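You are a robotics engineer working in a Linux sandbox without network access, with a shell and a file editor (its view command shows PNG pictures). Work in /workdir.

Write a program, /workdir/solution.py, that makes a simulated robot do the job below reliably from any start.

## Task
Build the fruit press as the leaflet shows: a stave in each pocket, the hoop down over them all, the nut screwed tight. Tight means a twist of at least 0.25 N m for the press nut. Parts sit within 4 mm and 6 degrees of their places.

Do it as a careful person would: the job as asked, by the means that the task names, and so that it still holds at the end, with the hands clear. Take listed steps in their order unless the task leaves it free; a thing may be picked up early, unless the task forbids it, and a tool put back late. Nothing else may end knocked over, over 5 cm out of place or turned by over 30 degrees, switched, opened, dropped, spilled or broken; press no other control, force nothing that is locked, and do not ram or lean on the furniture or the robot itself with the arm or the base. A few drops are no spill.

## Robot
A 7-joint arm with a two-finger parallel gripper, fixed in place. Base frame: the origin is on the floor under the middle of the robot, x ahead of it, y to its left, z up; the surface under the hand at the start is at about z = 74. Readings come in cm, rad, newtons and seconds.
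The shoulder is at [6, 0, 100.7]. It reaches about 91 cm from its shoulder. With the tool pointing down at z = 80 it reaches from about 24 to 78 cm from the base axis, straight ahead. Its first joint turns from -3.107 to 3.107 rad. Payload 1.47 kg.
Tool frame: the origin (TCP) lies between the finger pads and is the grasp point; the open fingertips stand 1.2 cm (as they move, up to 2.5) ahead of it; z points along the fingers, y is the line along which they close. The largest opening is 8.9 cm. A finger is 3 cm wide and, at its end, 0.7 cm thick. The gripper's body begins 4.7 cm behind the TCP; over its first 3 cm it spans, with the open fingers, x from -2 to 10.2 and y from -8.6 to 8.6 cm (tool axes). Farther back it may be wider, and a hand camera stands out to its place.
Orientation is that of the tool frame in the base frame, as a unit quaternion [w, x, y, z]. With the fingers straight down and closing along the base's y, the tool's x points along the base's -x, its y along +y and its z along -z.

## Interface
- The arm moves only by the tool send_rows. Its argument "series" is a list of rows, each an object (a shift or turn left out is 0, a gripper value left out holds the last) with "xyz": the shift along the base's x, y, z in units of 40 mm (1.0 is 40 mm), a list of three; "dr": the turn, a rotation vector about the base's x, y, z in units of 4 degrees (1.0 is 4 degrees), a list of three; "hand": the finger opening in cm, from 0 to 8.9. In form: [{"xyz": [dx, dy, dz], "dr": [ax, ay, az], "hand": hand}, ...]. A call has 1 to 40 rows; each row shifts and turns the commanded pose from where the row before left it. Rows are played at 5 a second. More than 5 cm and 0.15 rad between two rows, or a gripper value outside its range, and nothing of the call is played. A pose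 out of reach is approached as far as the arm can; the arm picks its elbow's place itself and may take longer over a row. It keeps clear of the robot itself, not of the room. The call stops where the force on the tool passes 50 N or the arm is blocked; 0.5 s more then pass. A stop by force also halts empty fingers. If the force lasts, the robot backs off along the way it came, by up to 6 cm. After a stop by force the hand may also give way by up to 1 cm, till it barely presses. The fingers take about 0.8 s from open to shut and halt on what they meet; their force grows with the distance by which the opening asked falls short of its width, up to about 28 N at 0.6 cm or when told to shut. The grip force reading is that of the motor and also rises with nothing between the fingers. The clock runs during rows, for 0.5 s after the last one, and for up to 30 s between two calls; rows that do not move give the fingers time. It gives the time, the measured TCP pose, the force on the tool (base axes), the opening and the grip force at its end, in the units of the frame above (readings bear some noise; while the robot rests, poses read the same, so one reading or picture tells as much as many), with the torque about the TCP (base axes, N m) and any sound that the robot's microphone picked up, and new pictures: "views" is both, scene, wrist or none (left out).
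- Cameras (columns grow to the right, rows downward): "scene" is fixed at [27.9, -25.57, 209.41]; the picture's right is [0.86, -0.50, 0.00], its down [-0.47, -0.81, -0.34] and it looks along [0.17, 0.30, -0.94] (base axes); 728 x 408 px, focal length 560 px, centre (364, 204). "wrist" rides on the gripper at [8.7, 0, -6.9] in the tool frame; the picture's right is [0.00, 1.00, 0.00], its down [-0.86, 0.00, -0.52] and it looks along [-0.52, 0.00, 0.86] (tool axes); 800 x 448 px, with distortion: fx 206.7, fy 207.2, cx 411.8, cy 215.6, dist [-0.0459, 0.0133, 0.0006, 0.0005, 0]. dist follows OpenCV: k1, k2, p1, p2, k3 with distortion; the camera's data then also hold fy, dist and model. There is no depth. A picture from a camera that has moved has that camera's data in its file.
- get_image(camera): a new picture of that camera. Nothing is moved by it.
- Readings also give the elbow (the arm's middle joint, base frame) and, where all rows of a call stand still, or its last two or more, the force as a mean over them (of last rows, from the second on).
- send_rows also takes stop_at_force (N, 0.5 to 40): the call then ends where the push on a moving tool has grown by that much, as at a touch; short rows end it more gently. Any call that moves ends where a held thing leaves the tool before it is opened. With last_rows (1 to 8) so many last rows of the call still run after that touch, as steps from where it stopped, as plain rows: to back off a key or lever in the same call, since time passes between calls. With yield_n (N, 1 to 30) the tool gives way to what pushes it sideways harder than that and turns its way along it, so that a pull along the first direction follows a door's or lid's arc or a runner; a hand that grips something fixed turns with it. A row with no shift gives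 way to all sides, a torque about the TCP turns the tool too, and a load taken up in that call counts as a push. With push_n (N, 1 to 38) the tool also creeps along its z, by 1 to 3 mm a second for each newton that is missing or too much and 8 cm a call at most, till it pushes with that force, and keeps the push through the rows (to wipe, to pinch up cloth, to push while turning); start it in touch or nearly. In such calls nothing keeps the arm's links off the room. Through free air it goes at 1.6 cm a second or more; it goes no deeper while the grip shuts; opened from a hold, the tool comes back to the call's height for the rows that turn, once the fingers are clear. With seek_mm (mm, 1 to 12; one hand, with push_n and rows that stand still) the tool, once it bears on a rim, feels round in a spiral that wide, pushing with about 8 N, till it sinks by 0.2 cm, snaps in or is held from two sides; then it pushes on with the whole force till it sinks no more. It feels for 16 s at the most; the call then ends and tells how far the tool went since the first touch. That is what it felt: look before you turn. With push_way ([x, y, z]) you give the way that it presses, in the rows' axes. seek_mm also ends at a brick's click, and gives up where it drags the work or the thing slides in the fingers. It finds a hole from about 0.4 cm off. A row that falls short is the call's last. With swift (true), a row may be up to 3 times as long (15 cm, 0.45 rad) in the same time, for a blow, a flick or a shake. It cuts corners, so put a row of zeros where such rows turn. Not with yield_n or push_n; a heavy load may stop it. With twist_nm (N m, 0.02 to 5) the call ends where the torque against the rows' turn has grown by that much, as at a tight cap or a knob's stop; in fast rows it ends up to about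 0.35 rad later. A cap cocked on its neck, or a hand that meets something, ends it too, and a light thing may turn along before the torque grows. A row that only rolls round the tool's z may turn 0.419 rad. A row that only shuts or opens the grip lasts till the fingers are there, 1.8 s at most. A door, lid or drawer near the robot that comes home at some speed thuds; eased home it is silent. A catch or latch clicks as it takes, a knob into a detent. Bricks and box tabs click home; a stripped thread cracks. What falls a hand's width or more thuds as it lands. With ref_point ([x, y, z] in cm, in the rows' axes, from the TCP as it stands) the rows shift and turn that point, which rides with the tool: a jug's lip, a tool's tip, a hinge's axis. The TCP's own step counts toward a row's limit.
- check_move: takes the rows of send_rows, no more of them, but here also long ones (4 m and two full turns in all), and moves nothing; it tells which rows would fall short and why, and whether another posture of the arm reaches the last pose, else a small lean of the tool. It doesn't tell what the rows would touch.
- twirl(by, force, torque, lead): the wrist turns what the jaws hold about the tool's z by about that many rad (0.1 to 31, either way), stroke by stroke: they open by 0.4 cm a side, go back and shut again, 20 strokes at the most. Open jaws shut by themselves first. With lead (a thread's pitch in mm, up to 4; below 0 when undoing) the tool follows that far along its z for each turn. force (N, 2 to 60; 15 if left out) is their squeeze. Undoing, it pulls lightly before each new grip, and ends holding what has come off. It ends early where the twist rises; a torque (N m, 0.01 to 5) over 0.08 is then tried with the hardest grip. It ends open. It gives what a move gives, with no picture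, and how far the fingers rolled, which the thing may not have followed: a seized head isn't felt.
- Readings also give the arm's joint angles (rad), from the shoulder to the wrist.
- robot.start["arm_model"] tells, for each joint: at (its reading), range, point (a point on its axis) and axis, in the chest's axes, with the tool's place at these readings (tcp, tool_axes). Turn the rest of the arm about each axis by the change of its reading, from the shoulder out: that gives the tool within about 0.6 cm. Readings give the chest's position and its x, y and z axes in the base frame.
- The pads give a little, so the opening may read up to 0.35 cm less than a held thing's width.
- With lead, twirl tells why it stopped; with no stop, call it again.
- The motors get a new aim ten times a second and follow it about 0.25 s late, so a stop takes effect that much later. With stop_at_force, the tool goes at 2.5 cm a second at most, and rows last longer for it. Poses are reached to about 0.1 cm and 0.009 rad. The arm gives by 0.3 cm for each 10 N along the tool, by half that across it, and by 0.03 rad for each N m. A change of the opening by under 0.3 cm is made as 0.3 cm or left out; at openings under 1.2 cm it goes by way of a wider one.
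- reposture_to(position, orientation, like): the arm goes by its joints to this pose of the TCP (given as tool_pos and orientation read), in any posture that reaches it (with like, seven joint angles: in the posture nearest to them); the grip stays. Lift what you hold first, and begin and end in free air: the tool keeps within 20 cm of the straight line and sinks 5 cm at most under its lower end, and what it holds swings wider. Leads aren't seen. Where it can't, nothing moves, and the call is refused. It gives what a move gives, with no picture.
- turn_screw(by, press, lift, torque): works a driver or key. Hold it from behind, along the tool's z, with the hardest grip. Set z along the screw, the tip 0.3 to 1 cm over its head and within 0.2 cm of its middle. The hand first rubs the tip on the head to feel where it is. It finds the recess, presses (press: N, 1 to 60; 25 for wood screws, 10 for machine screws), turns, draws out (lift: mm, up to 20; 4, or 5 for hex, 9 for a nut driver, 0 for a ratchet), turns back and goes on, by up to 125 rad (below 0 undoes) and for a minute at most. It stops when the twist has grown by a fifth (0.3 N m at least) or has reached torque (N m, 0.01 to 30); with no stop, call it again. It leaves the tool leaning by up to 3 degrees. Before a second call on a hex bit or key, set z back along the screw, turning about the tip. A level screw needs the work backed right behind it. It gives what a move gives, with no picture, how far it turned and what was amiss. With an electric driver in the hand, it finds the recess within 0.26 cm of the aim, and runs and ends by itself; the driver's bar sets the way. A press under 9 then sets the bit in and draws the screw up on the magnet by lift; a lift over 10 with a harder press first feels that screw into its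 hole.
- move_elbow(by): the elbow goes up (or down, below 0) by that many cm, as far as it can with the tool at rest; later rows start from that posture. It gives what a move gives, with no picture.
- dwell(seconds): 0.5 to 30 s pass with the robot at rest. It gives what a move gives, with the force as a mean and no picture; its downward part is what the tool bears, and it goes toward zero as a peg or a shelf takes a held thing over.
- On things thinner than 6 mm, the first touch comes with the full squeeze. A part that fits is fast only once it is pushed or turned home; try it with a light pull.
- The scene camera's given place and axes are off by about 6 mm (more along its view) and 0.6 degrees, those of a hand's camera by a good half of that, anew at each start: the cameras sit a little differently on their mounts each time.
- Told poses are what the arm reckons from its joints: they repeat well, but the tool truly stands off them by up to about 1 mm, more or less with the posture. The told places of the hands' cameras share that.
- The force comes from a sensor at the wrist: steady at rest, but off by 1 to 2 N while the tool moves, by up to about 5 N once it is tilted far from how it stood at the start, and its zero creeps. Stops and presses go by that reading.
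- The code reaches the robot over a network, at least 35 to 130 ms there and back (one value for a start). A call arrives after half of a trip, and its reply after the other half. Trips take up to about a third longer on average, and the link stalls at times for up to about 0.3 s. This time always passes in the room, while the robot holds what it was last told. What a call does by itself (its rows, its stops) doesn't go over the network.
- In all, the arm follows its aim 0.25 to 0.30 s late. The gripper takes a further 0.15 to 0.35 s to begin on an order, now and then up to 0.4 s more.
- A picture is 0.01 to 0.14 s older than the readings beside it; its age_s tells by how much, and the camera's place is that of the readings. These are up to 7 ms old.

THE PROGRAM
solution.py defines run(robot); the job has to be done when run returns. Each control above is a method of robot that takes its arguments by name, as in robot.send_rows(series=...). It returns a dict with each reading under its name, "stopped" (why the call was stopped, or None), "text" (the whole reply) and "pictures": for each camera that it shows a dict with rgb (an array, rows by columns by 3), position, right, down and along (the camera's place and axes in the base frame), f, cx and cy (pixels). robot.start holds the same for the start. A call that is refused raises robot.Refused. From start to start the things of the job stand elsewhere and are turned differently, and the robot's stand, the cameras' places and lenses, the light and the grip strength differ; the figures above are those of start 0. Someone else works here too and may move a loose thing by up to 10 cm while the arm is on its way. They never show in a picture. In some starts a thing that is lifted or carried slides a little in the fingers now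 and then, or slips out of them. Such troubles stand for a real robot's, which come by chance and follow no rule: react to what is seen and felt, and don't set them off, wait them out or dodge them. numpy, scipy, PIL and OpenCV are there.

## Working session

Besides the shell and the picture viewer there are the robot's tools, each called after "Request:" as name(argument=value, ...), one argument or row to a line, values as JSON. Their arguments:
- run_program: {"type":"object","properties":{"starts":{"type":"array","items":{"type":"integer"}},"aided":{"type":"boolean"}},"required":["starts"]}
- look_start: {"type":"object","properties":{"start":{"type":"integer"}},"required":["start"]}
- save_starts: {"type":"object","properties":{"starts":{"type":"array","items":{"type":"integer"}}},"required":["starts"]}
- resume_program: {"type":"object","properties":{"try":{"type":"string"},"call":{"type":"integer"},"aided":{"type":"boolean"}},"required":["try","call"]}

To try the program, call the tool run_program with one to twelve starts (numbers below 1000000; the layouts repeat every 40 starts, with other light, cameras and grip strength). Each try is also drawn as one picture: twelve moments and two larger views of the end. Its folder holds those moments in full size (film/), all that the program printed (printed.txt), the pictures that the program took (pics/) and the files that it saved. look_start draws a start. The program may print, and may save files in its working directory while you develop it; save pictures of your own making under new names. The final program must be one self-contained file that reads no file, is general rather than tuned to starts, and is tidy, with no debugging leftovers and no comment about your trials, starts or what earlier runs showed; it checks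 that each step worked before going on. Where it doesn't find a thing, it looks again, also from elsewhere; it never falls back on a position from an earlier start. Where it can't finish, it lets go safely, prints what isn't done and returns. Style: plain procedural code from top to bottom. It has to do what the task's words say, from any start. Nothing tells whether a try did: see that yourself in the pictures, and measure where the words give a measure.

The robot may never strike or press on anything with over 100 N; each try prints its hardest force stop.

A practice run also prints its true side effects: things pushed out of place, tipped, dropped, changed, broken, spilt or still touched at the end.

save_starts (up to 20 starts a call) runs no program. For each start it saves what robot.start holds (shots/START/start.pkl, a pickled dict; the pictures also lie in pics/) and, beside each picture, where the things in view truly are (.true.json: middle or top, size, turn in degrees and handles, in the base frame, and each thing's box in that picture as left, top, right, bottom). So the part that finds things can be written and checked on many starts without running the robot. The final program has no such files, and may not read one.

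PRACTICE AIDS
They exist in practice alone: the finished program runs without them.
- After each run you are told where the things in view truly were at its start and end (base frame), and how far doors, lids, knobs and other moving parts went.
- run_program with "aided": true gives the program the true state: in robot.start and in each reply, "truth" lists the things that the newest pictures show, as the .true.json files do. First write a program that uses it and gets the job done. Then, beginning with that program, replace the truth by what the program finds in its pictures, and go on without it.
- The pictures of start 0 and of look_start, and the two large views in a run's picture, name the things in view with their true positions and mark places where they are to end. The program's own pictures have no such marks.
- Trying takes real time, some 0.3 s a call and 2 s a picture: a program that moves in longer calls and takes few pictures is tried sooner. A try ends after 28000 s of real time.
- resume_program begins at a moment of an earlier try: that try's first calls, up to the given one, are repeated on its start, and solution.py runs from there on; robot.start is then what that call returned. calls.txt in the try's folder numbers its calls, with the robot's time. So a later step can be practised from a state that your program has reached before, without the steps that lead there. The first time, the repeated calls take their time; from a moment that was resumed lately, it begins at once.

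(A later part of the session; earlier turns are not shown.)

```bash
cd /workdir && cat src/c_vision.py src/d_arm.py
```

```text
# ---------------------------------------------------------------- seeing

def project(camera, points):
    """Pixels (columns, rows) of points; what is behind the camera lands outside the picture."""
    local = apply(inverse(camera).astype(points.dtype), points)
    depth = np.maximum(local[..., 2], 0.01)
    x, y = np.clip(local[..., 0] / depth, -3, 3), np.clip(local[..., 1] / depth, -3, 3)
    k1, k2, p1, p2 = eye.dist[:4]
    r2 = x * x + y * y
    scale = 1 + r2 * (k1 + k2 * r2) + 2 * p1 * y + 2 * p2 * x
    return np.stack([eye.f * (x * scale + p2 * r2) + eye.cx, eye.fy * (y * scale + p1 * r2) + eye.cy], -1)


def sample(image, pixels):
    pixels = pixels.astype(np.float32, copy=False)
    return cv2.remap(image, pixels, None, cv2.INTER_LINEAR)


def edge_field(image, blur):
    """Direction of the edge at each pixel as a doubled angle, of length near 1 on a clear edge."""
    gx, gy = cv2.Scharr(image, -1, 1, 0) / 32, cv2.Scharr(image, -1, 0, 1) / 32
    tensor = np.dstack([(gx * gx - gy * gy).sum(2), 2 * (gx * gy).sum(2), (gx * gx + gy * gy).sum(2)])
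    tensor = cv2.GaussianBlur(tensor, (0, 0), blur)
    return tensor[..., :2] / (tensor[..., 2:] + 4 * np.percentile(tensor[..., 2], 30) + 6)


def make_view(rgb, tool, opening):
    image = cv2.GaussianBlur(rgb.astype(np.float32), (0, 0), 0.7)
    return Bag(image=image, tool=tool, hand=hand_solids(opening), held=None,
               fine=edge_field(image, 0.7), coarse=edge_field(image, 1.6))


def facing(kind, viewer):
    """The edges and outlines that a part turns toward a viewer (all in the part's frame)."""
    edges = [kind.edges]
    for solid in kind.solids:
        if solid.round and np.hypot(*viewer[:2]) > solid.outer + 1 and solid.high - solid.low > 0.7:
            for side in (1, -1):
                angle = azimuth(viewer) + side * np.arccos(solid.outer / np.hypot(*viewer[:2]))
                foot = solid.outer * heading(angle)
                edges.append(line(foot + UP * solid.low, foot + UP * solid.high))
    edges = np.vstack(edges)
    return edges[~blocked(kind.solids, edges[:, :3], viewer)]


def in_sight(kind, points, view, others):
    """Which points of a part lie in the picture, hidden neither by the hand nor by other things."""
    camera = view.tool @ eye.mount
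    pixels = project(camera, points)
    seen = (pixels > 6).all(1) & (pixels < eye.size - (6, 65)).all(1)
    screens = [(view.hand, view.tool)] + [(other.kind.solids, other.pose) for other in others]
    if view.held and view.held.kind.solids is not kind.solids:
        screens.append((view.held.kind.solids, view.tool @ view.held.pose))
    for solids, place in screens:
        back = inverse(place)
        seen &= ~blocked(solids, apply(back, points), apply(back, camera[:3, 3]))
    return seen


def outline(kind, frame, view, others):
    """Those of a part's edges that a view shows, in the base frame."""
    edges = carried(frame, facing(kind, apply(inverse(frame), (view.tool @ eye.mount)[:3, 3])))
    return edges[in_sight(kind, edges[:, :3], view, others)]


def traced(camera, edges):
    """Pixels of the edge points and the edges' normals in the picture."""
    pixels = project(camera, edges[:, :3])
    along = project(camera, edges[:, :3] + 0.02 * edges[:, 3:]) - pixels
    along /= np.linalg.norm(along, axis=1, keepdims=True) + 1e-9
    return pixels, np.c_[-along[:, 1], along[:, 0]]


def doubled(normals):
    return np.c_[normals[:, 0] ** 2 - normals[:, 1] ** 2, 2 * normals[:, 0] * normals[:, 1]].astype(np.float32)


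def edge_offsets(image, pixels, normals, reach):
    """How far along its normal the nearest clear edge lies from each pixel, and how clear it is."""
    steps = np.arange(-2 * round(reach) - 3, 2 * round(reach) + 4) / 2
    spots = pixels[:, None] + steps[:, None] * normals[:, None]
    along = np.c_[normals[:, 1], -normals[:, 0]][:, None]
    profile = sum(sample(image, spots + k * along) for k in (-1.2, 0, 1.2)) / 3
    slope = np.linalg.norm(profile[:, 2:] - profile[:, :-2], axis=2)
    before, at, after = slope[:, :-2], slope[:, 1:-1], slope[:, 2:]
    steps = steps[2:-2]
    merit = ((at >= before) & (at > after)) * at / (at + 15) * np.exp(-(steps / reach) ** 2)
    best = np.arange(len(pixels)), merit.argmax(1)
    before, at, after = before[best], at[best], after[best]
    fraction = np.clip(0.5 * (after - before) / (2 * at - before - after + 1e-6), -0.5, 0.5)
    return steps[best[1]] + fraction / 2, (merit[best] > 0) * at ** 2 / (at ** 2 + 36)


def agreement(kind, frame, views, others=()):
    """From 0 to 1: how well the pictures show the part's edges at this pose."""
    marks = []
    for view in views:
        edges = outline(kind, frame, view, others)
        if len(edges):
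            pixels, normals = traced(view.tool @ eye.mount, edges)
            marks.append((sample(view.fine, pixels[None])[0] * doubled(normals)).sum(1))
    return sum(m.sum() for m in marks) / (sum(len(m) for m in marks) + 5)


def likeness(kind, frame, views, others):
    """Up to 1: whether a part at this pose has its own colour in the pictures, and sharper edges than a shadow."""
    points, sharpness, colours = apply(frame, kind.skin[::7]), [[0.0]], [np.ones((1, 3))]
    for view in views:
        camera, edges = view.tool @ eye.mount, outline(kind, frame, view, others)
        if len(edges):
            sharpness.append(edge_offsets(view.image, *traced(camera, edges), 1.5)[1])
            colours.append(sample(view.image, project(camera, points)[None])[0][in_sight(kind, points, view, others)])
    tints = -np.diff(np.log(np.vstack(colours) + 8))
    coloured = np.mean(np.linalg.norm(tints - kind.colour[:2], axis=1) < kind.colour[2])
    return min(1, np.concatenate(sharpness).mean() / 0.82) ** 2 * min(1, 0.5 + coloured)


def woodenness(kind, frame, views, others):
    """About 1 where the pictures are yellower inside a board's outline than outside it, down to 0.6 where they are not."""
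    steps = [[0.0]]
    for view in views:
        edges = outline(kind, frame, view, others)
        edges = edges[edges[:, 2] < BOARD + 1]
        if len(edges):
            spots = edges[:, :3] + np.multiply.outer((0.5, -0.9), np.cross(UP, edges[:, 3:]))
            inside, outside = np.log(sample(view.image, project(view.tool @ eye.mount, spots)) + 8) @ (0.5, 0.5, -1)
            steps.append(inside - outside > 0.1)
    return 0.6 + 0.5 * np.concatenate(steps).mean()


def fit(kind, start, views, doubt, others=(), reaches=(4, 3, 2, 2, 1.5, 1.5), about=None, mount_doubt=None):
    """Move a pose until the part's edges lie on those in the pictures.

    doubt: how far off the start may be (three cm, three rad) in the frame `about`, by default the
    base's axes at the part's middle. With mount_doubt the camera's place on the hand is fitted too.
    """
    about = pose(apply(start, kind.middle)) if about is None else about
    pivot, axes = about[:3, 3], about[:3, :3]
    frame, total = start, np.zeros(12)
    prior = np.diag(1 / np.r_[doubt, np.full(6, 1e-6) if mount_doubt is None else mount_doubt] ** 2)
    for reach in reaches:
        normal, pull = prior.copy(), -prior @ total
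        for view in views:
            camera = view.tool @ eye.mount
            edges = outline(kind, frame, view, others)
            if len(edges) < 4:
                continue
            points = edges[:, :3]
            pixels, normals = traced(camera, edges)
            offset, clear = edge_offsets(view.image, pixels, normals, reach)
            gain = ((project(camera, points + 0.01 * np.eye(3)[:, None]) - pixels) * normals).sum(2).T / 0.01
            rows = np.c_[gain @ axes, np.cross(points - pivot, gain) @ axes,
                         -gain @ camera[:3, :3], -np.cross(points - camera[:3, 3], gain) @ camera[:3, :3]]
            weight = clear / (1 + (offset / (0.45 * reach)) ** 2)
            normal += rows.T @ (weight[:, None] * rows)
            pull += rows.T @ (weight * offset)
        step = np.linalg.solve(normal, pull)
        total += step
        frame = pose(pivot + axes @ step[:3], rot(axes @ step[3:6])) @ pose(-pivot) @ frame
        pivot = pivot + axes @ step[:3]
        if mount_doubt is not None:
            eye.mount = eye.mount @ pose(step[6:9], rot(step[9:]))
    return frame, agreement(kind, frame, views, others)


def lattice(count, step):
    steps = (np.arange(count) - (count - 1) / 2) * step
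    return np.stack(np.meshgrid(steps, steps, 0), -1).reshape(-1, 3)


def scan(kind, rests, views, centre, radius, heights=None):
    """Poses of a part near a place, the likeliest first. The rests are its poses over the origin; given heights, it is laid on them."""
    patches, size = lattice(4, 7 * 0.35), 28 * 0.35
    square = (patches[:, None] + lattice(7, 0.35)).reshape(-1, 3).astype(np.float32)
    tiles = [tile for tile in lattice(np.ceil(2 * radius / size), size) if np.linalg.norm(tile) < radius + size / 4]
    feet = kind.skin[np.random.default_rng(0).permutation(len(kind.skin))[:90]]
    found = []
    for tile, rest in product(tiles, rests):
        frame, grid = shifted(rest, tile + centre * (1, 1, 0)), square.copy()
        if heights is not None:
            points = apply(frame, feet).astype(np.float32)[:, None]
            grid[:, 2] = np.partition(heights[cells(points + square)] - points[..., 2], -4, axis=0)[-4]
        total, weight = np.zeros(len(grid)), 5
        for view in views:
            camera = view.tool @ eye.mount
            edges = facing(kind, apply(inverse(frame), camera[:3, 3]))
            edges = carried(frame, edges[np.linspace(0, len(edges) - 1, min(48, len(edges))).astype(int)])
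            field = sample(view.coarse, project(camera, edges[:, None, :3].astype(np.float32) + grid))
            wanted = doubled(traced(camera, (edges[:, None] + np.c_[patches, 0 * patches]).reshape(-1, 6))[1])
            total += (field.reshape(len(wanted), -1, 2) @ wanted[..., None]).reshape(len(edges), -1).sum(0)
            weight += len(edges)
        found.append((total.max() / weight, shifted(frame, grid[total.argmax()])))
    return [frame for _, frame in sorted(found, key=lambda entry: -entry[0])]

# ---------------------------------------------------------------- moving

def note(reply):
    w, x, y, z = reply["orientation"]
    arm.tool = pose(reply["tool_pos"], Rotation.from_quat([x, y, z, w]).as_matrix())
    arm.opening = reply["gripper_width"]
    arm.force = np.array(reply["force"])
    arm.torque = np.array(reply["wrist_torque"])
    arm.joints = reply["joint angles"]
    arm.stopped = reply["stopped"]


def call(control, **arguments):
    try:
        note(getattr(arm.robot, control)(**arguments))
    except arm.robot.Refused as refusal:
        raise Trouble(str(refusal)) from None


def reach_of(point):
    return np.hypot(*(point - arm.shoulder)[:2])


def bearing(point):
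    return azimuth(point - arm.shoulder)


def afield(reach, angle, height):
    """The place at a reach and a bearing from the shoulder."""
    return arm.shoulder * (1, 1, 0) + reach * heading(angle) + UP * height


def attitude(angle, pitch=0.0):
    """Fingers down with the camera's side toward the angle, then swung toward that side by the pitch."""
    side = heading(angle)
    return np.c_[side, np.cross(-UP, side), -UP] @ rot((0, pitch, 0))


def lean_and_roll(tool):
    """The turn that tips the tool out of the vertical, and the camera's side measured from the arm's bearing."""
    axis = np.cross(-UP, tool[:3, 2])
    sine = np.linalg.norm(axis) + 1e-9
    lean = axis / sine * np.arctan2(sine, -tool[2, 2])
    return lean, wrap(azimuth(rot(-lean) @ tool[:3, 0]) - bearing(tool[:3, 3]))


def strain(tools):
    """How awkward each of these tool poses is for the arm; infinite where it cannot take it."""
    side, fingers, out = tools[:, :3, 0], tools[:, :3, 2], tools[:, :3, 3] - arm.shoulder
    along = (out * fingers).sum(1)
    stretch = np.hypot(np.sqrt(np.maximum((out ** 2).sum(1) - along ** 2, 0)) - 7.6, along - 24.7)
    lean = np.arccos(np.clip(-fingers[:, 2], -1, 1))
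    level_side = side + fingers * (side[:, 2] / (1.001 - fingers[:, 2]))[:, None]
    roll = abs(wrap(azimuth(level_side.T) - azimuth(out.T)))
    overhang = np.maximum(np.hypot(*(out - 24.7 * fingers).T[:2]) - np.maximum(np.hypot(*out.T[:2]), 48), 0)
    cost = lean ** 2 + 0.1 * roll ** 2 + 0.12 * overhang + 2 * np.maximum(-side[:, 2], 0) + 0.3 * np.maximum(stretch - 61.5, 0)
    return np.where((stretch > 21) & (stretch < 63.9) & (roll + 0.5 * lean < 2.6) & (lean < 1.25) & (overhang < 12), cost, np.inf)


def between(start, goal, step, arc=False):
    """Poses along the way to a goal, straight or in an arc round the robot; the wrist never rolls through its stop."""
    (lean, roll), (last_lean, last_roll) = lean_and_roll(start), lean_and_roll(goal)
    first, last = start[:3, 3], goal[:3, 3]
    sweep = bearing(last) - bearing(first)
    swing = last_roll - roll + sweep
    length = np.linalg.norm(last - first) + arc * abs(sweep) * 0.45 * max(reach_of(first), reach_of(last))
    count = int(max(length / step, np.hypot(swing, np.linalg.norm(last_lean - lean)) / 0.1)) + 1
    poses = []
    for share in np.arange(1, count + 1) / count:
        place = first + share * (last - first)
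        if arc:
            reach = reach_of(first) + share * (reach_of(last) - reach_of(first))
            place = afield(reach, bearing(first) + share * sweep, place[2])
        poses.append(pose(place, rot(lean + share * (last_lean - lean)) @ attitude(bearing(first) + roll + share * swing)))
    return poses


def play(poses, hand=None, **options):
    """Send the tool through the poses. True where a stop that was asked for ended the move."""
    rows = [{"xyz": ((other[:3, 3] - one[:3, 3]) / 4).tolist(), "dr": (np.degrees(turn_of(other @ inverse(one))) / 4).tolist()}
            for one, other in zip([arm.aim] + poses, poses)]
    if hand is not None:
        rows[0]["hand"] = float(hand)
    for first in range(0, len(rows), 40):
        call("send_rows", series=rows[first:first + 40], **options)
        last = poses[first:first + 40][-1]
        astray = apart(arm.tool, last) > 1.0
        if arm.stopped or astray:
            break
    if arm.stopped or "push_n" in options:
        arm.aim, arm.readings = arm.tool, 0
    elif np.linalg.norm(arm.force) < 6:
        # The commanded pose is not told, so it is estimated as a running mean of the readings.
        arm.readings = 1 if apart(arm.tool, last) > 0.4 else min(arm.readings + 1, 4)
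        arm.aim = pose(last[:3, 3] + (arm.tool - last)[:3, 3] / arm.readings,
                       rot(turn_of(arm.tool @ inverse(last)) / arm.readings) @ last[:3, :3])
    else:
        arm.aim = last
    if arm.held and (arm.opening < arm.held.width - 0.6 or "left the tool" in (arm.stopped or "")):
        arm.held = None
        raise Trouble("it slipped out of the fingers")
    if not options and (arm.stopped or astray):
        raise Trouble(arm.stopped or "the arm fell short")
    return bool(arm.stopped)


def go(*goals, step=2.5, hand=None):
    poses = [arm.aim]
    for goal in goals:
        poses += between(poses[-1], goal, step) + [goal]
    play(poses[1:] + poses[-1:], hand)


def feel(goal, force=5, step=0.25):
    """Go slowly toward a goal. True where something is touched on the way."""
    return play(between(arm.aim, goal, step) + [goal], stop_at_force=force)


def settle(goal, point=np.zeros(3), within=0.07):
    """Correct the pose until a point of the tool frame is where the goal wants it."""
    for _ in range(3):
        if np.linalg.norm(apply(arm.tool, point) - apply(goal, point)) < within:
            return
        go(goal)


def set_hand(opening):
    play([arm.aim], opening)


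def terrain(margin=0.0, without=()):
    """A map of the heights of all known things, in quarter centimetres, widened by a margin."""
    heights = np.full((880, 880), TABLE, np.float32)
    for name, thing in things.items():
        if name not in without:
            points = apply(thing.pose, thing.kind.skin)
            np.maximum.at(heights, cells(points), points[:, 2].astype(np.float32))
    size = 2 * round(4 * margin) + 1
    return cv2.dilate(heights, cv2.getStructuringElement(cv2.MORPH_ELLIPSE, (size, size)))


def dip(heights, frame, points):
    """How far the points of a frame dip below the heights."""
    points = apply(frame, points)
    return (heights[cells(points)] - points[:, 2]).max()


@lru_cache(maxsize=20)
def hand_skin(*openings):
    """Points all over the hand at these openings."""
    return np.vstack([skin_of(hand_solids(opening), 0.5) for opening in openings] + [skin_of(BODY, 1.0)])


def laden_skin(*openings):
    """Points all over the hand and over what it holds."""
    return np.vstack([hand_skin(*openings)] + ([apply(arm.held.pose, arm.held.kind.skin[::3])] if arm.held else []))


def reposture(tool):
    """Go by the joints to a pose, with the elbow up and the arm in one plane."""
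    x, y, z, w = Rotation.from_matrix(tool[:3, :3]).as_quat().tolist()
    like = [float(bearing(tool[:3, 3])), 0, 0, 2, 0, 1.2, -float(lean_and_roll(tool)[1])]
    call("reposture_to", position=tool[:3, 3].tolist(), orientation=[w, x, y, z], like=like)
    arm.aim, arm.readings = arm.tool, 1


def untwist():
    """Take out the twist that the arm gathers on its way, before a joint runs into its stop."""
    if abs(arm.joints[2]) > 0.5:
        call("move_elbow", by=10)
        arm.aim, arm.readings = arm.tool, 1
    if abs(arm.joints[2]) > (1.2 if arm.held else 0.7) or (abs(arm.joints[4]) > 2 and not arm.held):
        feel(shifted(arm.aim, UP * max(0, dip(terrain(5), arm.aim, laden_skin(arm.opening)) + 5.5)), 10, 0.5)
        reposture(arm.aim)


def travel(*goals, hand=None):
    """Go by way of the goals, rising over what is known to be in the way. A part is carried low."""
    with suppress(Trouble):
        untwist()
    poses = [arm.aim]
    for goal in goals:
        wide = abs(bearing(goal[:3, 3]) - bearing(poses[-1][:3, 3])) > (1.6 if arm.held else 0.8)
        poses += between(poses[-1], goal, 2.0 if arm.held else 3.0, arc=wide)
    points = laden_skin(arm.opening, hand or arm.opening)
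    heights = terrain(1.5)
    heights = heights + 0.9 if arm.held else np.maximum(heights + 2.5, TABLE + 9)
    given = np.array([each[2, 3] for each in poses])
    levels = given + [dip(heights, each, points) for each in poses]
    levels = np.maximum(levels, np.maximum(np.r_[levels[1:], 0], np.r_[0, levels[:-1]]))
    kept = [0, -1] if arm.held else slice(None)
    levels[kept] = np.maximum(levels, given)[kept]
    index = np.arange(len(poses))
    levels = (levels - 2.5 * abs(index[:, None] - index)).max(1)
    raised = [shifted(each, UP * lift) for each, lift in zip(poses, levels - given)]
    rise = between(arm.aim, raised[0], 2.0) + raised[:1]
    if hand is not None:
        play(rise)
        rise = raised[:1]
    play(rise + raised + between(raised[-1], poses[-1], 2.0) + poses[-1:] * 2, hand)


def snap():
    view = make_view(arm.robot.get_image(camera="wrist")["pictures"]["wrist"]["rgb"], arm.tool, arm.opening)
    view.held = arm.held
    return view


def viewpoint(target, distance, turn, pitch):
    """The tool's pose for a picture of a place. The camera's side is turned from the arm's bearing; the tool leans as far as it must."""
    outward, heights, points = heading(bearing(target)), terrain(1.5), laden_skin(8.9)
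    for lean in sorted(np.arange(-0.9, 1.2, 0.06), key=abs):
        axes = rot(np.cross(outward, UP) * lean) @ attitude(azimuth(outward) + turn, pitch)
        tool = pose(target - axes @ apply(eye.mount, UP * distance), axes)
        tool = shifted(tool, UP * max(0, dip(heights, tool, points) + 2.5))
        if strain(tool[None])[0] < np.inf:
            return tool
    raise Trouble("a place is out of sight")


def look(target, distance, turn=0.0, pitch=0.0):
    travel(viewpoint(target, distance, turn, pitch), hand=8.9 if arm.opening < 8 and not arm.held else None)
    return snap()
```

```bash
cd /workdir && cat src/e_find.py
```

```text
# ---------------------------------------------------------------- finding things

LEVEL = (0.5, 0.5, 0.01, 0.001, 0.001, 0.1)      # doubt about a thing that stands flat
PROPPED = (0.5, 0.5, 0.01, 0.005, 0.005, 0.1)    # doubt about a thing that leans at a known height
LOOSE = (0.5, 0.5, 0.5, 0.3, 0.3, 0.3)           # doubt about a thing that may lie any way


def middle_of(kind, frame):
    return apply(frame, kind.middle)


def around(frame, without=None):
    """The known things that might hide something at this pose."""
    return [thing for name, thing in things.items()
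            if name != without and thing.kind not in (TRAY, RACK, CLUTTER) and apart(thing.pose, frame) < 18]


def resting(kind, axes, level):
    """A part's pose in a given attitude with its middle over the origin, lying on a level."""
    points = apply(axes, kind.skin)
    return shifted(axes, -middle_of(kind, axes) * (1, 1, 0) + UP * (level + 0.05 - points[:, 2].min()))


def squared(frame):
    """The nearest attitude that has one of its axes upright."""
    axis = frame[:3, abs(frame[2, :3]).argmax()]
    turn = np.cross(axis * np.sign(axis[2]), UP)
    return pose(axes=rot(turn / np.sinc(np.arccos(min(abs(axis[2]), 1)) / np.pi)) @ frame[:3, :3])


def angle_between(one, other):
    return np.linalg.norm(turn_of(one @ inverse(other)))


def refine(name, kind, guess, views, ground):
    """Fit a pose to pictures and judge it. A part cannot sink into the ground, and is likelier to lie flat on it than not."""
    others = around(guess, name)
    if kind in (PAN, TRAY, RACK):
        frame, mark = fit(kind, guess, views, LEVEL, others)
        return frame, mark * (1 if kind is PAN else woodenness(kind, frame, views, others))
    free, mark = fit(kind, guess, views, LOOSE, others, reaches=(7, 4, 3, 2, 1.5, 1.5))
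    if mark < 0.45 * kind.clear:
        return free, 0
    frame, middle, sunk = free, middle_of(kind, free), dip(ground, free, kind.skin)
    if sunk > 0:
        frame, mark = fit(kind, shifted(free, UP * sunk), views, PROPPED, others, reaches=(3, 2, 1.5, 1.5))
    for level in (TABLE, BOARD):
        flat = shifted(resting(kind, squared(free), level), middle * (1, 1, 0))
        if angle_between(flat, free) < 0.5 and abs(middle_of(kind, flat)[2] - middle[2]) < 0.8:
            flat, flat_mark = fit(kind, flat, views, LEVEL, others, reaches=(4, 3, 2, 1.5, 1.5))
            if flat_mark > 0.93 * mark and abs(dip(ground, flat, kind.skin)) < 0.3:
                frame, mark = flat, flat_mark
    return frame, mark * likeness(kind, frame, views, others)


def inset(place):
    """How far a place lies inside the outline around both boards, where there is surely table."""
    boards = np.vstack([apply(things[board].pose, things[board].kind.edges[:, :3]) for board in ("rack", "tray")])
    return cv2.pointPolygonTest(cv2.convexHull(boards[:, :2].astype(np.float32)), place[:2].tolist(), True)


def plausible(name, kind, frame, heights):
    """About 1 where a thing at this pose would be on the table, neither inside other things nor hanging in the air; else 0."""
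    points, middle = apply(frame, kind.skin[::7]), middle_of(kind, frame)
    depths = heights[cells(points)] - points[:, 2]
    if kind in (PAN, TRAY, RACK):
        return kind is PAN or np.mean(depths > -0.3) < 0.1
    taken = any(np.linalg.norm(middle_of(other.kind, other.pose) - middle) < 0.9 for other in around(frame, name) if other.kind is kind)
    sunk = np.mean(depths > 0.3)
    return (1 - 0.2 * sunk) * (not taken and inset(middle) > -8 and sunk < 0.75 and depths.max() > -0.9)


def sightings(name, kind, views, place, radius, hints=(), fallen=False):
    """Distinct poses near a place at which the pictures show a thing, the best first, each with its mark as a share of a clear one.

    The hints are poses to try first. With `fallen`, all attitudes are tried where the usual ones do not show it clearly.
    """
    heights = terrain(0.25, without=[name])
    ground = cv2.erode(np.minimum(terrain(without=set(things) - {"rack", "tray"}), BOARD), np.ones((3, 3)))
    fits = [(pose(place), 0)] + [refine(name, kind, hint, views, ground) for hint in hints]
    if kind in (PAN, TRAY, RACK):
        searches = [([shifted(rest, UP * TABLE) for rest in kind.rests], None, 12)]
    else:
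        rests = [resting(kind, rest, level) for rest in kind.rests for level in (TABLE, BOARD, SOCKET_TOP)
                 if level < SOCKET_TOP or (kind is STAVE and tilt_of(rest) > 1)]
        searches = [(rests, None, 45 if fallen else 12)]
        if fallen:
            searches.append(([resting(kind, fall, BOARD) for fall in kind.falls], terrain(without=[name]), 240))
    for rests, support, most in searches:
        if max(mark for _, mark in fits) > kind.clear:
            break
        tried = []
        for guess in scan(kind, rests, views, place, radius, support):
            middle = middle_of(kind, guess)
            fresh = len(tried) < most and sum(np.linalg.norm(middle - other) < 2.5 for other in tried) < most / 3
            if fresh and plausible(name, kind, guess, heights):
                tried.append(middle)
                frame, mark = refine(name, kind, guess, views, ground)
                fits.append((frame, mark * plausible(name, kind, frame, heights)))
    distinct = []
    for frame, mark in sorted(fits, key=lambda entry: -entry[1]):
        if all(np.linalg.norm(middle_of(kind, frame) - middle_of(kind, other)) > 3 for other, _ in distinct):
            distinct.append((frame, mark / kind.clear))
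    return distinct


def locate(*arguments, **options):
    return sightings(*arguments, **options)[0]


def glance(place, distance):
    """Two pictures of a stretch of the table."""
    return [look(place - 12 * heading(bearing(place)), distance, pitch=0.55), look(place, distance, pitch=0.3)]


def close_looks(name, kind, frame):
    """Two pictures of a part from close by, from sides that lie well apart and where little is in the way."""
    middle, points = middle_of(kind, frame), apply(frame, kind.skin[::7])
    distance, pitch = 21 if kind is HOOP else 18, np.clip((reach_of(middle) - 55) / 45, 0.1, 0.65)
    choices = []
    for rank, side in enumerate([(-0.4, pitch + 0.5), (0, pitch), (0.3, 1.0), (1.5, 0.1), (-1.5, 0.1), (0, -0.2)]):
        with suppress(Trouble):
            view = Bag(tool=viewpoint(middle, distance, *side), hand=[], held=None)
            merit = in_sight(kind, points, view, around(frame, name)).mean() - 0.15 * (rank > 1)
            choices.append(Bag(side=side, camera=view.tool @ eye.mount, merit=merit))
    pair = max(combinations(choices, 2), default=choices,
               key=lambda two: two[0].merit + two[1].merit + 0.08 * min(apart(two[0].camera, two[1].camera), 8))
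    return [look(middle, distance, *choice.side) for choice in pair]


def face_lugs(frame, views, most):
    """The hoop's pose turned about its own axis, by at most this angle, until its lugs lie on those in the pictures."""
    others = around(frame, "hoop")
    return max((frame @ spin(angle) for angle in np.arange(-most, most, 0.025)), key=lambda each: agreement(LUGS, each, views, others))


def inspect(name, kind, guess, least=0.7):
    """Look at a thing from close by and note its exact pose. False where it is not there."""
    things[name] = thing = Bag(kind=kind, pose=guess, fitted=False, views=[])
    middle = middle_of(kind, guess)
    if kind in (TRAY, RACK):
        thing.views = glance(middle, 31)
        thing.pose, share = locate(name, kind, thing.views, guess[:3, 3], 9)
    else:
        thing.views = close_looks(name, kind, guess)
        thing.pose, share = locate(name, kind, thing.views, middle, 4, [guess], fallen=True)
    if share < least:
        del things[name]
    elif kind is HOOP:
        thing.pose = face_lugs(thing.pose, thing.views, QUARTER)
    return name in things


def find(name, kind, near, views=None, radius=14):
    """Look for a thing near a place, then all over the table; at first only a clear sight of it will do."""
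    things.pop(name, None)
    near = np.array([*near[:2], BOARD])
    sweep = [afield(reach, angle, BOARD) for reach in (45, 70) for angle in np.arange(-1.5, 1.6, 0.5)]
    sweep = sorted((place for place in sweep if kind in (TRAY, RACK) or inset(place) > -18), key=lambda place: np.linalg.norm(place - near))
    for least in (0.85, 0.6):
        for place in [near] + sweep:
            fallen = least < 0.7 or np.linalg.norm(place - near) < 20
            found = sightings(name, kind, views or glance(place, 27 if place is near else 42), place, radius, fallen=fallen)
            if any(share > bar and inspect(name, kind, guess, least) for (guess, share), bar in zip(found, (0.55, 0.7, 0.8))):
                return
            views, radius = None, 20
    raise Missing(f"the {name} is nowhere to be seen")


def lies_on(board, place, margin=0.0):
    """Whether a place is over a board, or no farther from it than the margin."""
    slab, place = board.kind.solids[0], apply(inverse(board.pose), place)
    return ((slab.low - margin < place) & (place < slab.high + margin))[:2].all()


def follow_board(board, kind):
    """Note where a board is now. What stands on it has gone along."""
    before = board.pose
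    views = glance(middle_of(kind, before), 31)
    turns = [pose(UP * TABLE, before[:3, :3]) @ spin(angle) for angle in np.arange(-0.6, 0.61, 0.05)]
    fits = [fit(kind, guess, views, LEVEL) for guess in [before] + scan(kind, turns, views, before[:3, 3], 12)[:8]]
    frame, mark = max(fits, key=lambda entry: entry[1])
    if mark > max(0.7 * kind.clear, agreement(kind, before, views) + 0.1):
        for name, thing in things.items():
            if name in [*STAVES, *PARTS] and not thing.fitted and lies_on(board, middle_of(thing.kind, thing.pose)):
                thing.pose = frame @ inverse(before) @ thing.pose
        board.pose = frame


def face_spout(frame, views, turns):
    """The pan's pose after that one of the turns which puts the spout, a narrow red streak outside the rim, at its -y."""
    spots = np.array([(x, y, 2.4) for x in (-0.3, 0, 0.3) for y in (-9.5, -9.8)])

    def redness(place):
        colours = [np.ones(3)]
        for view in views:
            camera = view.tool @ eye.mount
            seen = ~blocked([ring(0, 8.9, 2.8, 4.7)], spots, apply(inverse(place), camera[:3, 3]))
            colours.append(sample(view.image, project(camera, apply(place, spots))[None])[0][seen])
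        colours = np.vstack(colours)
        return np.mean(colours[:, 0] / (colours.sum(1) + 10))

    return max((frame @ turn for turn in turns),
               key=lambda place: 3 * redness(place) - redness(place @ spin(0.12)) - redness(place @ spin(-0.12)))


def fit_mount(guess, views):
    """Fit the pan's pose and the camera's place on the hand together, starting from several places around the told one."""
    fits = []
    for x, y in np.ndindex(5, 5):
        eye.mount = shifted(eye.told_mount, (0.45 * (x - 2), 0.45 * (y - 2), 0))
        frame, _ = fit(PAN, guess, views[-1:], (1, 1, 0.3, 0.001, 0.001, 0.2), reaches=(10, 8, 6, 4, 3, 2))
        frame, mark = fit(PAN, levelled(frame, TABLE), views, (1, 1, 0.02, 0.001, 0.001, 0.1), reaches=(8, 6, 4, 3, 3, 2, 2, 2),
                          mount_doubt=(0.4, 0.4, 0.4, 0.006, 0.006, 0.006))
        fits.append((mark, frame, eye.mount))
    _, frame, eye.mount = max(fits, key=lambda entry: entry[0])
    return fit(PAN, levelled(frame, TABLE), views, (1, 1, 0.02, 0.001, 0.001, 0.1), reaches=(3, 2, 2, 1.5, 1.5, 1.5),
               mount_doubt=(0.4, 0.4, 0.4, 0.006, 0.006, 0.006))[0]


def calibrate(guess):
    """Look at the pan from all sides to learn its pose and the camera's place. False where the pictures disagree."""
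    things["pan"] = pan = Bag(kind=PAN, pose=guess, fitted=False)
    target = guess[:3, 3] + 4 * UP
    pan.views = [look(target, distance, turn, pitch) for distance, turn, pitch in
                 ((24, -2.2, 0), (24, -1.57, -0.4), (24, 0, 0.54), (24, 1.57, -0.4), (24, 2.0, 0), (30, 0, 0.54))]
    frame = levelled(fit_mount(guess, pan.views), TABLE)
    pan.pose = face_spout(frame, pan.views, spins(10))
    marks = [agreement(PAN, frame, [view]) for view in pan.views]
    return min(marks) > 0.8 * max(*marks, PAN.clear)


def find_pan():
    for angle in (0, 0.7, -0.7, 1.4, -1.4) * 2:
        place = afield(52, angle, TABLE)
        view = look(place, 42, pitch=0.75)
        guess, share = locate("pan", PAN, [view], place, 38)
        if share > 0.55 and calibrate(guess):
            return view
        eye.mount = eye.told_mount
    raise Missing("the pan is nowhere to be seen")


def survey():
    """Find the pan, the two boards and the parts on and beside them."""
    things.clear()
    views = [find_pan(), things["pan"].views[-1]]
    centre = things["pan"].pose[:3, 3]
    find("rack", RACK, centre, views, 45)
    rack = things["rack"]
    for name, (x, y) in zip(STAVES, SOCKETS):
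        things[name] = Bag(kind=STAVE, pose=rack.pose @ pose((x, y, BOARD - TABLE)), fitted=False, views=rack.views)
    things["clutter"] = Bag(kind=CLUTTER, pose=rack.pose, fitted=False)
    find("tray", TRAY, centre, views, 45)
    tray = things["tray"]
    for name, kind in PARTS.items():
        guess, share = locate(name, kind, tray.views, tray.pose[:3, 3], 24)
        if share < 0.55:
            find(name, kind, tray.pose[:3, 3])
        else:
            things[name] = Bag(kind=kind, pose=guess, fitted=False, views=[])


def wake(robot):
    """Take in the start's readings and bring the arm into a plain posture, high over the table."""
    start, camera = robot.start, robot.start["pictures"]["wrist"]
    arm.robot, arm.held, arm.readings, arm.failed_grips = robot, None, 1, []
    arm.shoulder = np.add(start["chest position"], np.dot(start["arm_model"]["point"][0], start["chest axes"]))
    note(start)
    arm.aim = arm.tool
    eye.f, eye.fy, eye.cx, eye.cy = (float(camera[key]) for key in ("f", "fy", "cx", "cy"))
    eye.dist, eye.size = [float(value) for value in camera["dist"]], np.array(camera["rgb"].shape[1::-1])
    axes = Rotation.from_matrix(np.c_[camera["right"], camera["down"], camera["along"]]).as_matrix()
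    eye.mount = eye.told_mount = inverse(arm.tool) @ pose(camera["position"], axes)
    play([shifted(arm.aim, UP * lift) for lift in np.linspace(0, max(0, TABLE + 36 - arm.tool[2, 3]), 6)])
    angle = float(np.clip(bearing(arm.tool[:3, 3]), -0.6, 0.6))
    reposture(pose(afield(38, angle, TABLE + 36), attitude(angle)))
```

```bash
cd /workdir && sed -n 1,290p src/f_handle.py
```

```text
# ---------------------------------------------------------------- taking a part

def easiest(grip, goals):
    """The goals for a part in this grip that the arm can reach and rise from, the easiest first."""
    tools = np.reshape(goals, (-1, 4, 4)) @ grip.tool
    costs = strain(tools) + strain(pose(7 * UP) @ tools)
    return [goals[index] for index in np.argsort(costs) if costs[index] < np.inf]


def has_room(heights, tool, width):
    """Whether the hand, from a little open to shut on a part of this width, keeps above the heights."""
    return dip(heights, tool, hand_skin(width, min(width + 1.6, 8.9))) < -0.04


def free_spots(kind, near, heights):
    """Flat places on and between the boards with room to set a part down and take it afresh, the nearest first."""
    footprint = skin_of([ring(0, max(np.hypot(*kind.skin.T[:2]).max() + 0.7, 3), 0, 0.1)], 0.5)
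    places = [afield(reach, angle, 0) for reach in np.arange(36, 71, 1.5) for angle in np.arange(-1.8, 1.8, 0.03)]
    spots = []
    for place in sorted(places, key=lambda place: np.linalg.norm(place - near)):
        if inset(place) > 3 and all(np.hypot(*(place - spot)[:2]) > 4 for spot in spots):
            under = heights[cells(footprint + place)]
            if np.ptp(under) < 0.3 and under.max() < BOARD + 0.3:
                spots.append(place + UP * under.max())
    return spots[:14]


def handy_grips(kind, place, heights):
    """The grips for which arm and hand have room at a part's pose, the best first, each with the frame that it counts from."""
    choices = [(place @ twin, grip) for twin in [np.eye(4)] + kind.twins for grip in kind.grips]
    tools = np.array([frame @ grip.tool for frame, grip in choices])
    costs = (strain(tools) + strain(tools @ pose(-7 * UP))) / 2 + [grip.cost for _, grip in choices]
    costs += sum(1.0 / (1 + np.linalg.norm(tools - failed, axis=(1, 2))) for failed in arm.failed_grips)
    for index in np.argsort(costs)[:np.isfinite(costs).sum()]:
        if has_room(heights, tools[index], choices[index][1].width):
            yield choices[index]


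def set_down_goals(kind, grip, attitude_there, spots, heights):
    """Poses at the spots, in one attitude but any turn, at which the hand can let go of a part."""
    rest = resting(kind, attitude_there, 0)
    goals = easiest(grip, [pose(spot) @ turn @ rest for spot in spots for turn in spins(12)])
    return [goal for goal in goals[:60] if has_room(heights, goal @ grip.tool, grip.width)]


def plan_to_stand(kind, place, spots, heights):
    """A grip and a free spot to stand a part upright. A squat part may be let go leaning, as it rights itself."""
    for frame, grip in handy_grips(kind, place, heights):
        ease = np.clip(grip.pitch, -0.35, 0.35) if kind in (NUT, SPACER) and abs(grip.pitch) > 0.8 else 0
        if grip.tool[2, 2] < 0.1 and abs(grip.tool[2, 1]) < 0.1:
            for goal in set_down_goals(kind, grip, pose(axes=rot(-ease * grip.tool[:3, 1])), spots, heights):
                return frame, grip, goal, False


def plan(name, seat):
    """Choose a grip and where to take the part: to its seat if it can, else upright to a free spot, else to where it can be stood up.

    Returns the part's pose as the grip counts it, the grip, the goal, and whether that is the seat; None where no grip will do.
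    """
    kind, place = things[name].kind, things[name].pose
    over_staves = kind is HOOP and apart(place, things["pan"].pose @ seat) < 0.6
    heights = terrain(0.25, without=[name] + STAVES * int(over_staves))
    for frame, grip in handy_grips(kind, place, heights):
        if grip.seats:
            for goal in easiest(grip, [things["pan"].pose @ seat @ turn for turn in kind.alike]):
                return frame, grip, goal, True
    spots = free_spots(kind, place[:3, 3], heights)
    choice = plan_to_stand(kind, place, spots, heights)
    if choice:
        return choice
    for frame, grip in islice(handy_grips(kind, place, heights), 5):
        goals = set_down_goals(kind, grip, squared(frame), spots, heights)
        for goal in sorted(goals, key=lambda goal: goal[:3, 2] @ heading(bearing(goal[:3, 3])))[:8]:
            choice = choice or (frame, grip, goal, False)
            if plan_to_stand(kind, goal, spots, heights):
                return frame, grip, goal, False
    return choice


def grasp(name, frame, grip):
    """Shut the fingers on a thing, after a last look at it."""
    thing = things[name]
    travel(frame @ grip.tool @ pose(-7 * UP), hand=min(grip.width + 1.6, 8.9))
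    view, others = snap(), around(frame, name)
    if angle_between(frame, squared(frame)) < 0.01:
        frame, _ = fit(thing.kind, frame, [view], (*LEVEL[:5], 0.004), others, reaches=(5, 4, 3, 2, 1.5))
    else:
        frame, _ = fit(thing.kind, frame, thing.views + [view], LOOSE, others, reaches=(3, 2, 1.5, 1.5))
    if agreement(thing.kind, frame, [view], others) < 0.5 * thing.kind.clear:
        raise Trouble("it is no longer where it was")
    thing.pose, tool = frame, frame @ grip.tool
    arm.failed_grips.append(tool)
    go(tool @ pose(-3 * UP))
    if feel(tool, 6, 0.3) and apart(arm.tool, tool) > 0.3:
        raise Trouble("the fingers met something on the way to it")
    go(tool)
    settle(tool)
    set_hand(0)
    if abs(arm.opening - grip.width) > 0.5:
        raise Trouble("the fingers missed it")
    error = inverse(tool) @ arm.tool
    in_hand = inverse(grip.tool @ pose(error[:3, 3] * (1, 0, 1), rot(turn_of(error) * (0, 1, 0))))
    arm.held = Bag(name=name, kind=thing.kind, pose=in_hand, first_pose=in_hand, width=arm.opening)


def take(name, frame, grip):
    """Pick a part up. One that lies under the pan's rim is first drawn out."""
    grasp(name, frame, grip)
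    part = things.pop(name)
    points = apply(part.pose, part.kind.skin) - things["pan"].pose[:3, 3]
    distances = np.hypot(*points.T[:2])
    under = (distances < PAN_RADIUS) & (points[:, 2] < PAN_UNDERSIDE)
    if under.any():
        go(shifted(arm.aim, UP * np.clip(PAN_UNDERSIDE - 0.2 - points[under, 2].max(), 0.1, 1.2)), step=0.7)
        feel(shifted(arm.aim, (PAN_RADIUS + 0.5 - distances.min()) * heading(azimuth(points[distances.argmin()]))), 6, 0.3)
    go(shifted(arm.aim, UP * (2.2 if part.kind is STAVE else 1.2)), step=0.7)
    arm.failed_grips.pop()


def drag(name):
    """Slide a part that no grip reaches toward open ground, pressing on its top with the shut fingertips."""
    part, heights = things[name], terrain(0.25, without=[name])
    points, middle = apply(part.pose, part.kind.skin), middle_of(part.kind, part.pose)

    def crowding(shift):
        way = points[::7] + np.linspace(0.2, 1, 5)[:, None, None] * shift
        astray = max(0, 3 - inset(middle + shift)) + max(0, abs(reach_of(middle + shift) - 50) - 10)
        return np.mean(heights[cells(way)] > way[..., 2] + 0.3) + 0.01 * astray

    shift = min((5 * heading(angle) for angle in np.linspace(0, 2 * np.pi, 72, endpoint=False)), key=crowding)
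    top = points[points[:, 2] > points[:, 2].max() - 0.3]
    tools = np.array([pose(spot, (tip @ turn)[:3, :3] @ attitude(0)) @ pose(-fingertip(0) * UP) for spot in top[::len(top) // 40 + 1]
                      for tip in spins(1) + tipped(20, 8) for turn in spins(12)])
    costs = strain(tools) + strain(tools @ pose(-7 * UP)) + 0.2 * np.linalg.norm(tools[:, :3] @ (0, 0, fingertip(0), 1) - middle, axis=1)
    for tool in tools[np.argsort(costs)[:np.isfinite(costs).sum()]]:
        if all(dip(heights, shifted(tool, share * shift), hand_skin(0)) < 0 for share in (0, 0.5, 1)):
            travel(tool @ pose(-4 * UP), hand=0)
            if feel(tool @ pose(0.3 * UP), 3, 0.2):
                play(between(arm.aim, shifted(arm.aim, shift), 0.4), push_n=4, push_way=[0, 0, -1])
            part.pose, part.views = shifted(part.pose, shift), []
            return go(arm.aim @ pose(-4 * UP))
    raise Trouble("the fingers cannot reach it")


def tool_for(goal):
    return goal @ inverse(arm.held.pose)


def held_height():
    return (arm.tool @ arm.held.pose)[2, 3]


def measure_held(view):
    """Fit how the part sits between the pads, which leave it free to slide and to swing about the closing line."""
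    held = arm.held
    pads = view.tool @ pose((0, 0, fingertip(held.width) - 0.8))
    kind, doubt = held.kind, (0.3, 0.05, 0.3, 0.02, 0.05, 0.08 if held.kind is HOOP else 0.02)
    if kind is STAVE:
        kind, doubt = HELD_STAVE, (0.2, 0.03, 0.15, 0.01, 0.02, 0.003)
    start = view.tool @ held.pose
    frame, mark = fit(kind, start, [view], doubt, around(start), reaches=(5, 4, 3, 2), about=pads)
    for swing in sorted(np.arange(-12, 13) * 0.125, key=abs):
        if mark > 0.8 * kind.clear:
            break
        for x, z in product((0, -0.4, 0.4), (0, -0.4, 0.4, 0.8, 1.2)):
            moved = pads @ pose((x, 0, z), rot((0, swing, 0))) @ inverse(pads) @ start
            other, other_mark = fit(kind, moved, [view], doubt, around(start), reaches=(6, 4, 3, 2, 2), about=pads)
            if other_mark > mark + 0.05 and (abs(swing) < 0.2 or other_mark > 0.7 * kind.clear):
                frame, mark = other, other_mark
    if mark < 0.5 * kind.clear and kind is HELD_STAVE:
        raise Trouble("it does not hang in the fingers as it should")
    held.pose = inverse(view.tool) @ (face_lugs(frame, [view], 0.35) if kind is HOOP else frame)
    if np.dot(held.pose[:3, 2], held.first_pose[:3, 2]) < np.cos(0.3):
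        raise Trouble("it has swung round in the fingers")


def let_go(spare, rise):
    """Open the fingers a little and rise clear of the part."""
    width, arm.held = arm.opening, None
    set_hand(min(width + spare, 8.9))
    with suppress(Trouble):
        go(shifted(arm.aim, rise * UP), step=1.0)


def set_down(goal, doubt=0.7):
    """Stand the held part on a free spot, feeling for the last stretch."""
    name, kind = arm.held.name, arm.held.kind
    travel(tool_for(shifted(goal, UP * (doubt + 0.8))))
    go(tool_for(shifted(goal, UP * doubt)))
    feel(tool_for(shifted(goal, -0.4 * UP)), 3, 0.1)
    things[name] = Bag(kind=kind, pose=goal if tilt_of(goal) > 0.4 else levelled(goal, goal[2, 3]), fitted=False, views=[])
    let_go(1.6, 3)


def put_aside():
    """Set the held part down on the nearest free spot, upright if that is easy, else as it hangs."""
    held, heights = arm.held, terrain(0.25)
    frame, grip = arm.tool @ held.pose, Bag(tool=inverse(held.pose), width=round(held.width, 1))
    spots = free_spots(held.kind, frame[:3, 3], heights)
    for attitude_there in [np.eye(4)] * int(tilt_of(frame) < 0.6) + [pose(axes=frame[:3, :3]), pose(axes=attitude(0)) @ held.pose]:
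        for goal in set_down_goals(held.kind, grip, attitude_there, spots, heights - 1.5):
            return set_down(goal, 3.0)
    raise Trouble("there is no room to set it down")


# ---------------------------------------------------------------- keeping track of the pan

def press():
    """The names of the pan and of all that sits in it."""
    return ["pan"] + [name for name, thing in things.items() if thing.fitted]


def move_pan(frame):
    change = levelled(frame, TABLE) @ inverse(things["pan"].pose)
    for name in press():
        things[name].pose = change @ things[name].pose


def pan_is_there(view, least=0.55):
    """Whether a picture shows the pan about where it was, with at least this share of its usual clearness. A small shift is noted."""
    pan = things["pan"].pose
    others = around(pan, "pan")
    frame, mark = fit(PAN, pan, [view], (0.1, 0.1, 0.005, 0.0005, 0.0005, 0.01), others, reaches=(5, 4, 3, 2, 1.5))
    rival, rival_mark = fit(PAN, pan, [view], LEVEL, others, reaches=(12, 9, 6, 4, 3, 2, 1.5))
    if mark < least * PAN.clear or (rival_mark > mark + 0.1 and apart(rival, frame) > 0.6):
        return False
    move_pan(frame)
    return True


def refind_pan():
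    centre = things["pan"].pose[:3, 3]
    views = glance(centre + 4 * UP, 36)
    frame, share = locate("pan", PAN, views, centre, 16, [things["pan"].pose])
    if share < 0.55:
        raise Trouble("the pan is no longer to be seen")
    move_pan(frame)
    views = [look(frame[:3, 3] + 4 * UP, 28, turn, 0.3) for turn in (-1.5, 0, 1.5)]
    move_pan(face_spout(fit(PAN, frame, views, LEVEL, around(frame, "pan"))[0], views, spins(180)))
    move_pan(fit(PAN, things["pan"].pose, views, (*LEVEL[:5], 0.01), around(frame, "pan"), reaches=(3, 2, 1.5, 1.5))[0])


def pan_is_handy():
    """Whether upright fingers reach all the pan's pockets."""
    return 33 < reach_of(things["pan"].pose[:3, 3]) < 63.4


def fetch_pan():
    """Slide the pan by its spindle to the nearest free place where it is handy. It is too heavy to lift, so it is only eased."""
    refind_pan()
    centre, heights = things["pan"].pose[:3, 3], terrain(without=press())
    footprint = skin_of([ring(0, 9.7, 0, 0.1)], 0.7)

    def effort(place):
        crowding = np.mean(heights[cells(footprint + np.linspace(centre, place, 8)[:, None])] > TABLE + 0.5)
        return np.linalg.norm(place - centre) + 500 * crowding + max(0, 4 - inset(place))

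    reach = np.clip(reach_of(centre), 36, 62.3)
    place = min((afield(reach, bearing(centre) + angle, TABLE) for angle in np.linspace(-0.2, 0.2, 41)), key=effort)
    choice = next(handy_grips(PAN, things["pan"].pose, terrain(0.25, without=["pan"])), None)
    if not choice:
        raise Trouble("the pan cannot be brought within reach")
    grasp("pan", *choice)
    start = arm.tool
    try:
        go(shifted(arm.aim, 0.35 * UP))
        feel(shifted(arm.aim, place - centre), 25, 0.4)
    finally:
        move_pan(shifted(things["pan"].pose, (arm.tool - start)[:3, 3]))
        let_go(2.4, 5)
    refind_pan()


# ---------------------------------------------------------------- putting a part in its place

def way_round(start, end):
    """Waypoints for a stave that keep it outside the pan on its way to the end, as far as the arm's reach allows."""
    centre = things["pan"].pose[:3, 3] * (1, 1, 0)
    (first, distance), (last, radius) = ((azimuth(each[:3, 3] - centre), np.hypot(*(each[:3, 3] - centre)[:2])) for each in (start, end))
    sweep = wrap(last - first)
    sweep = np.sign(sweep) * max(0, abs(sweep) - np.arccos(min(1, radius / distance)))
    way = []
    for angle in last - np.linspace(sweep, 0, int(abs(sweep) / 0.5) + 2):
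        places = [centre + UP * end[2, 3] + length * heading(angle) for length in np.linspace(radius, 5.2, 12)]
        way.append(pose(next((place for place in places if 27 < reach_of(place) < 68.7), places[-1]), end[:3, :3]))
    return way[:-1] + [shifted(way[-1], UP * max(0, dip(terrain(1.0), way[-1], STAVE.skin) + 0.7))]


def hover(seat, above):
```

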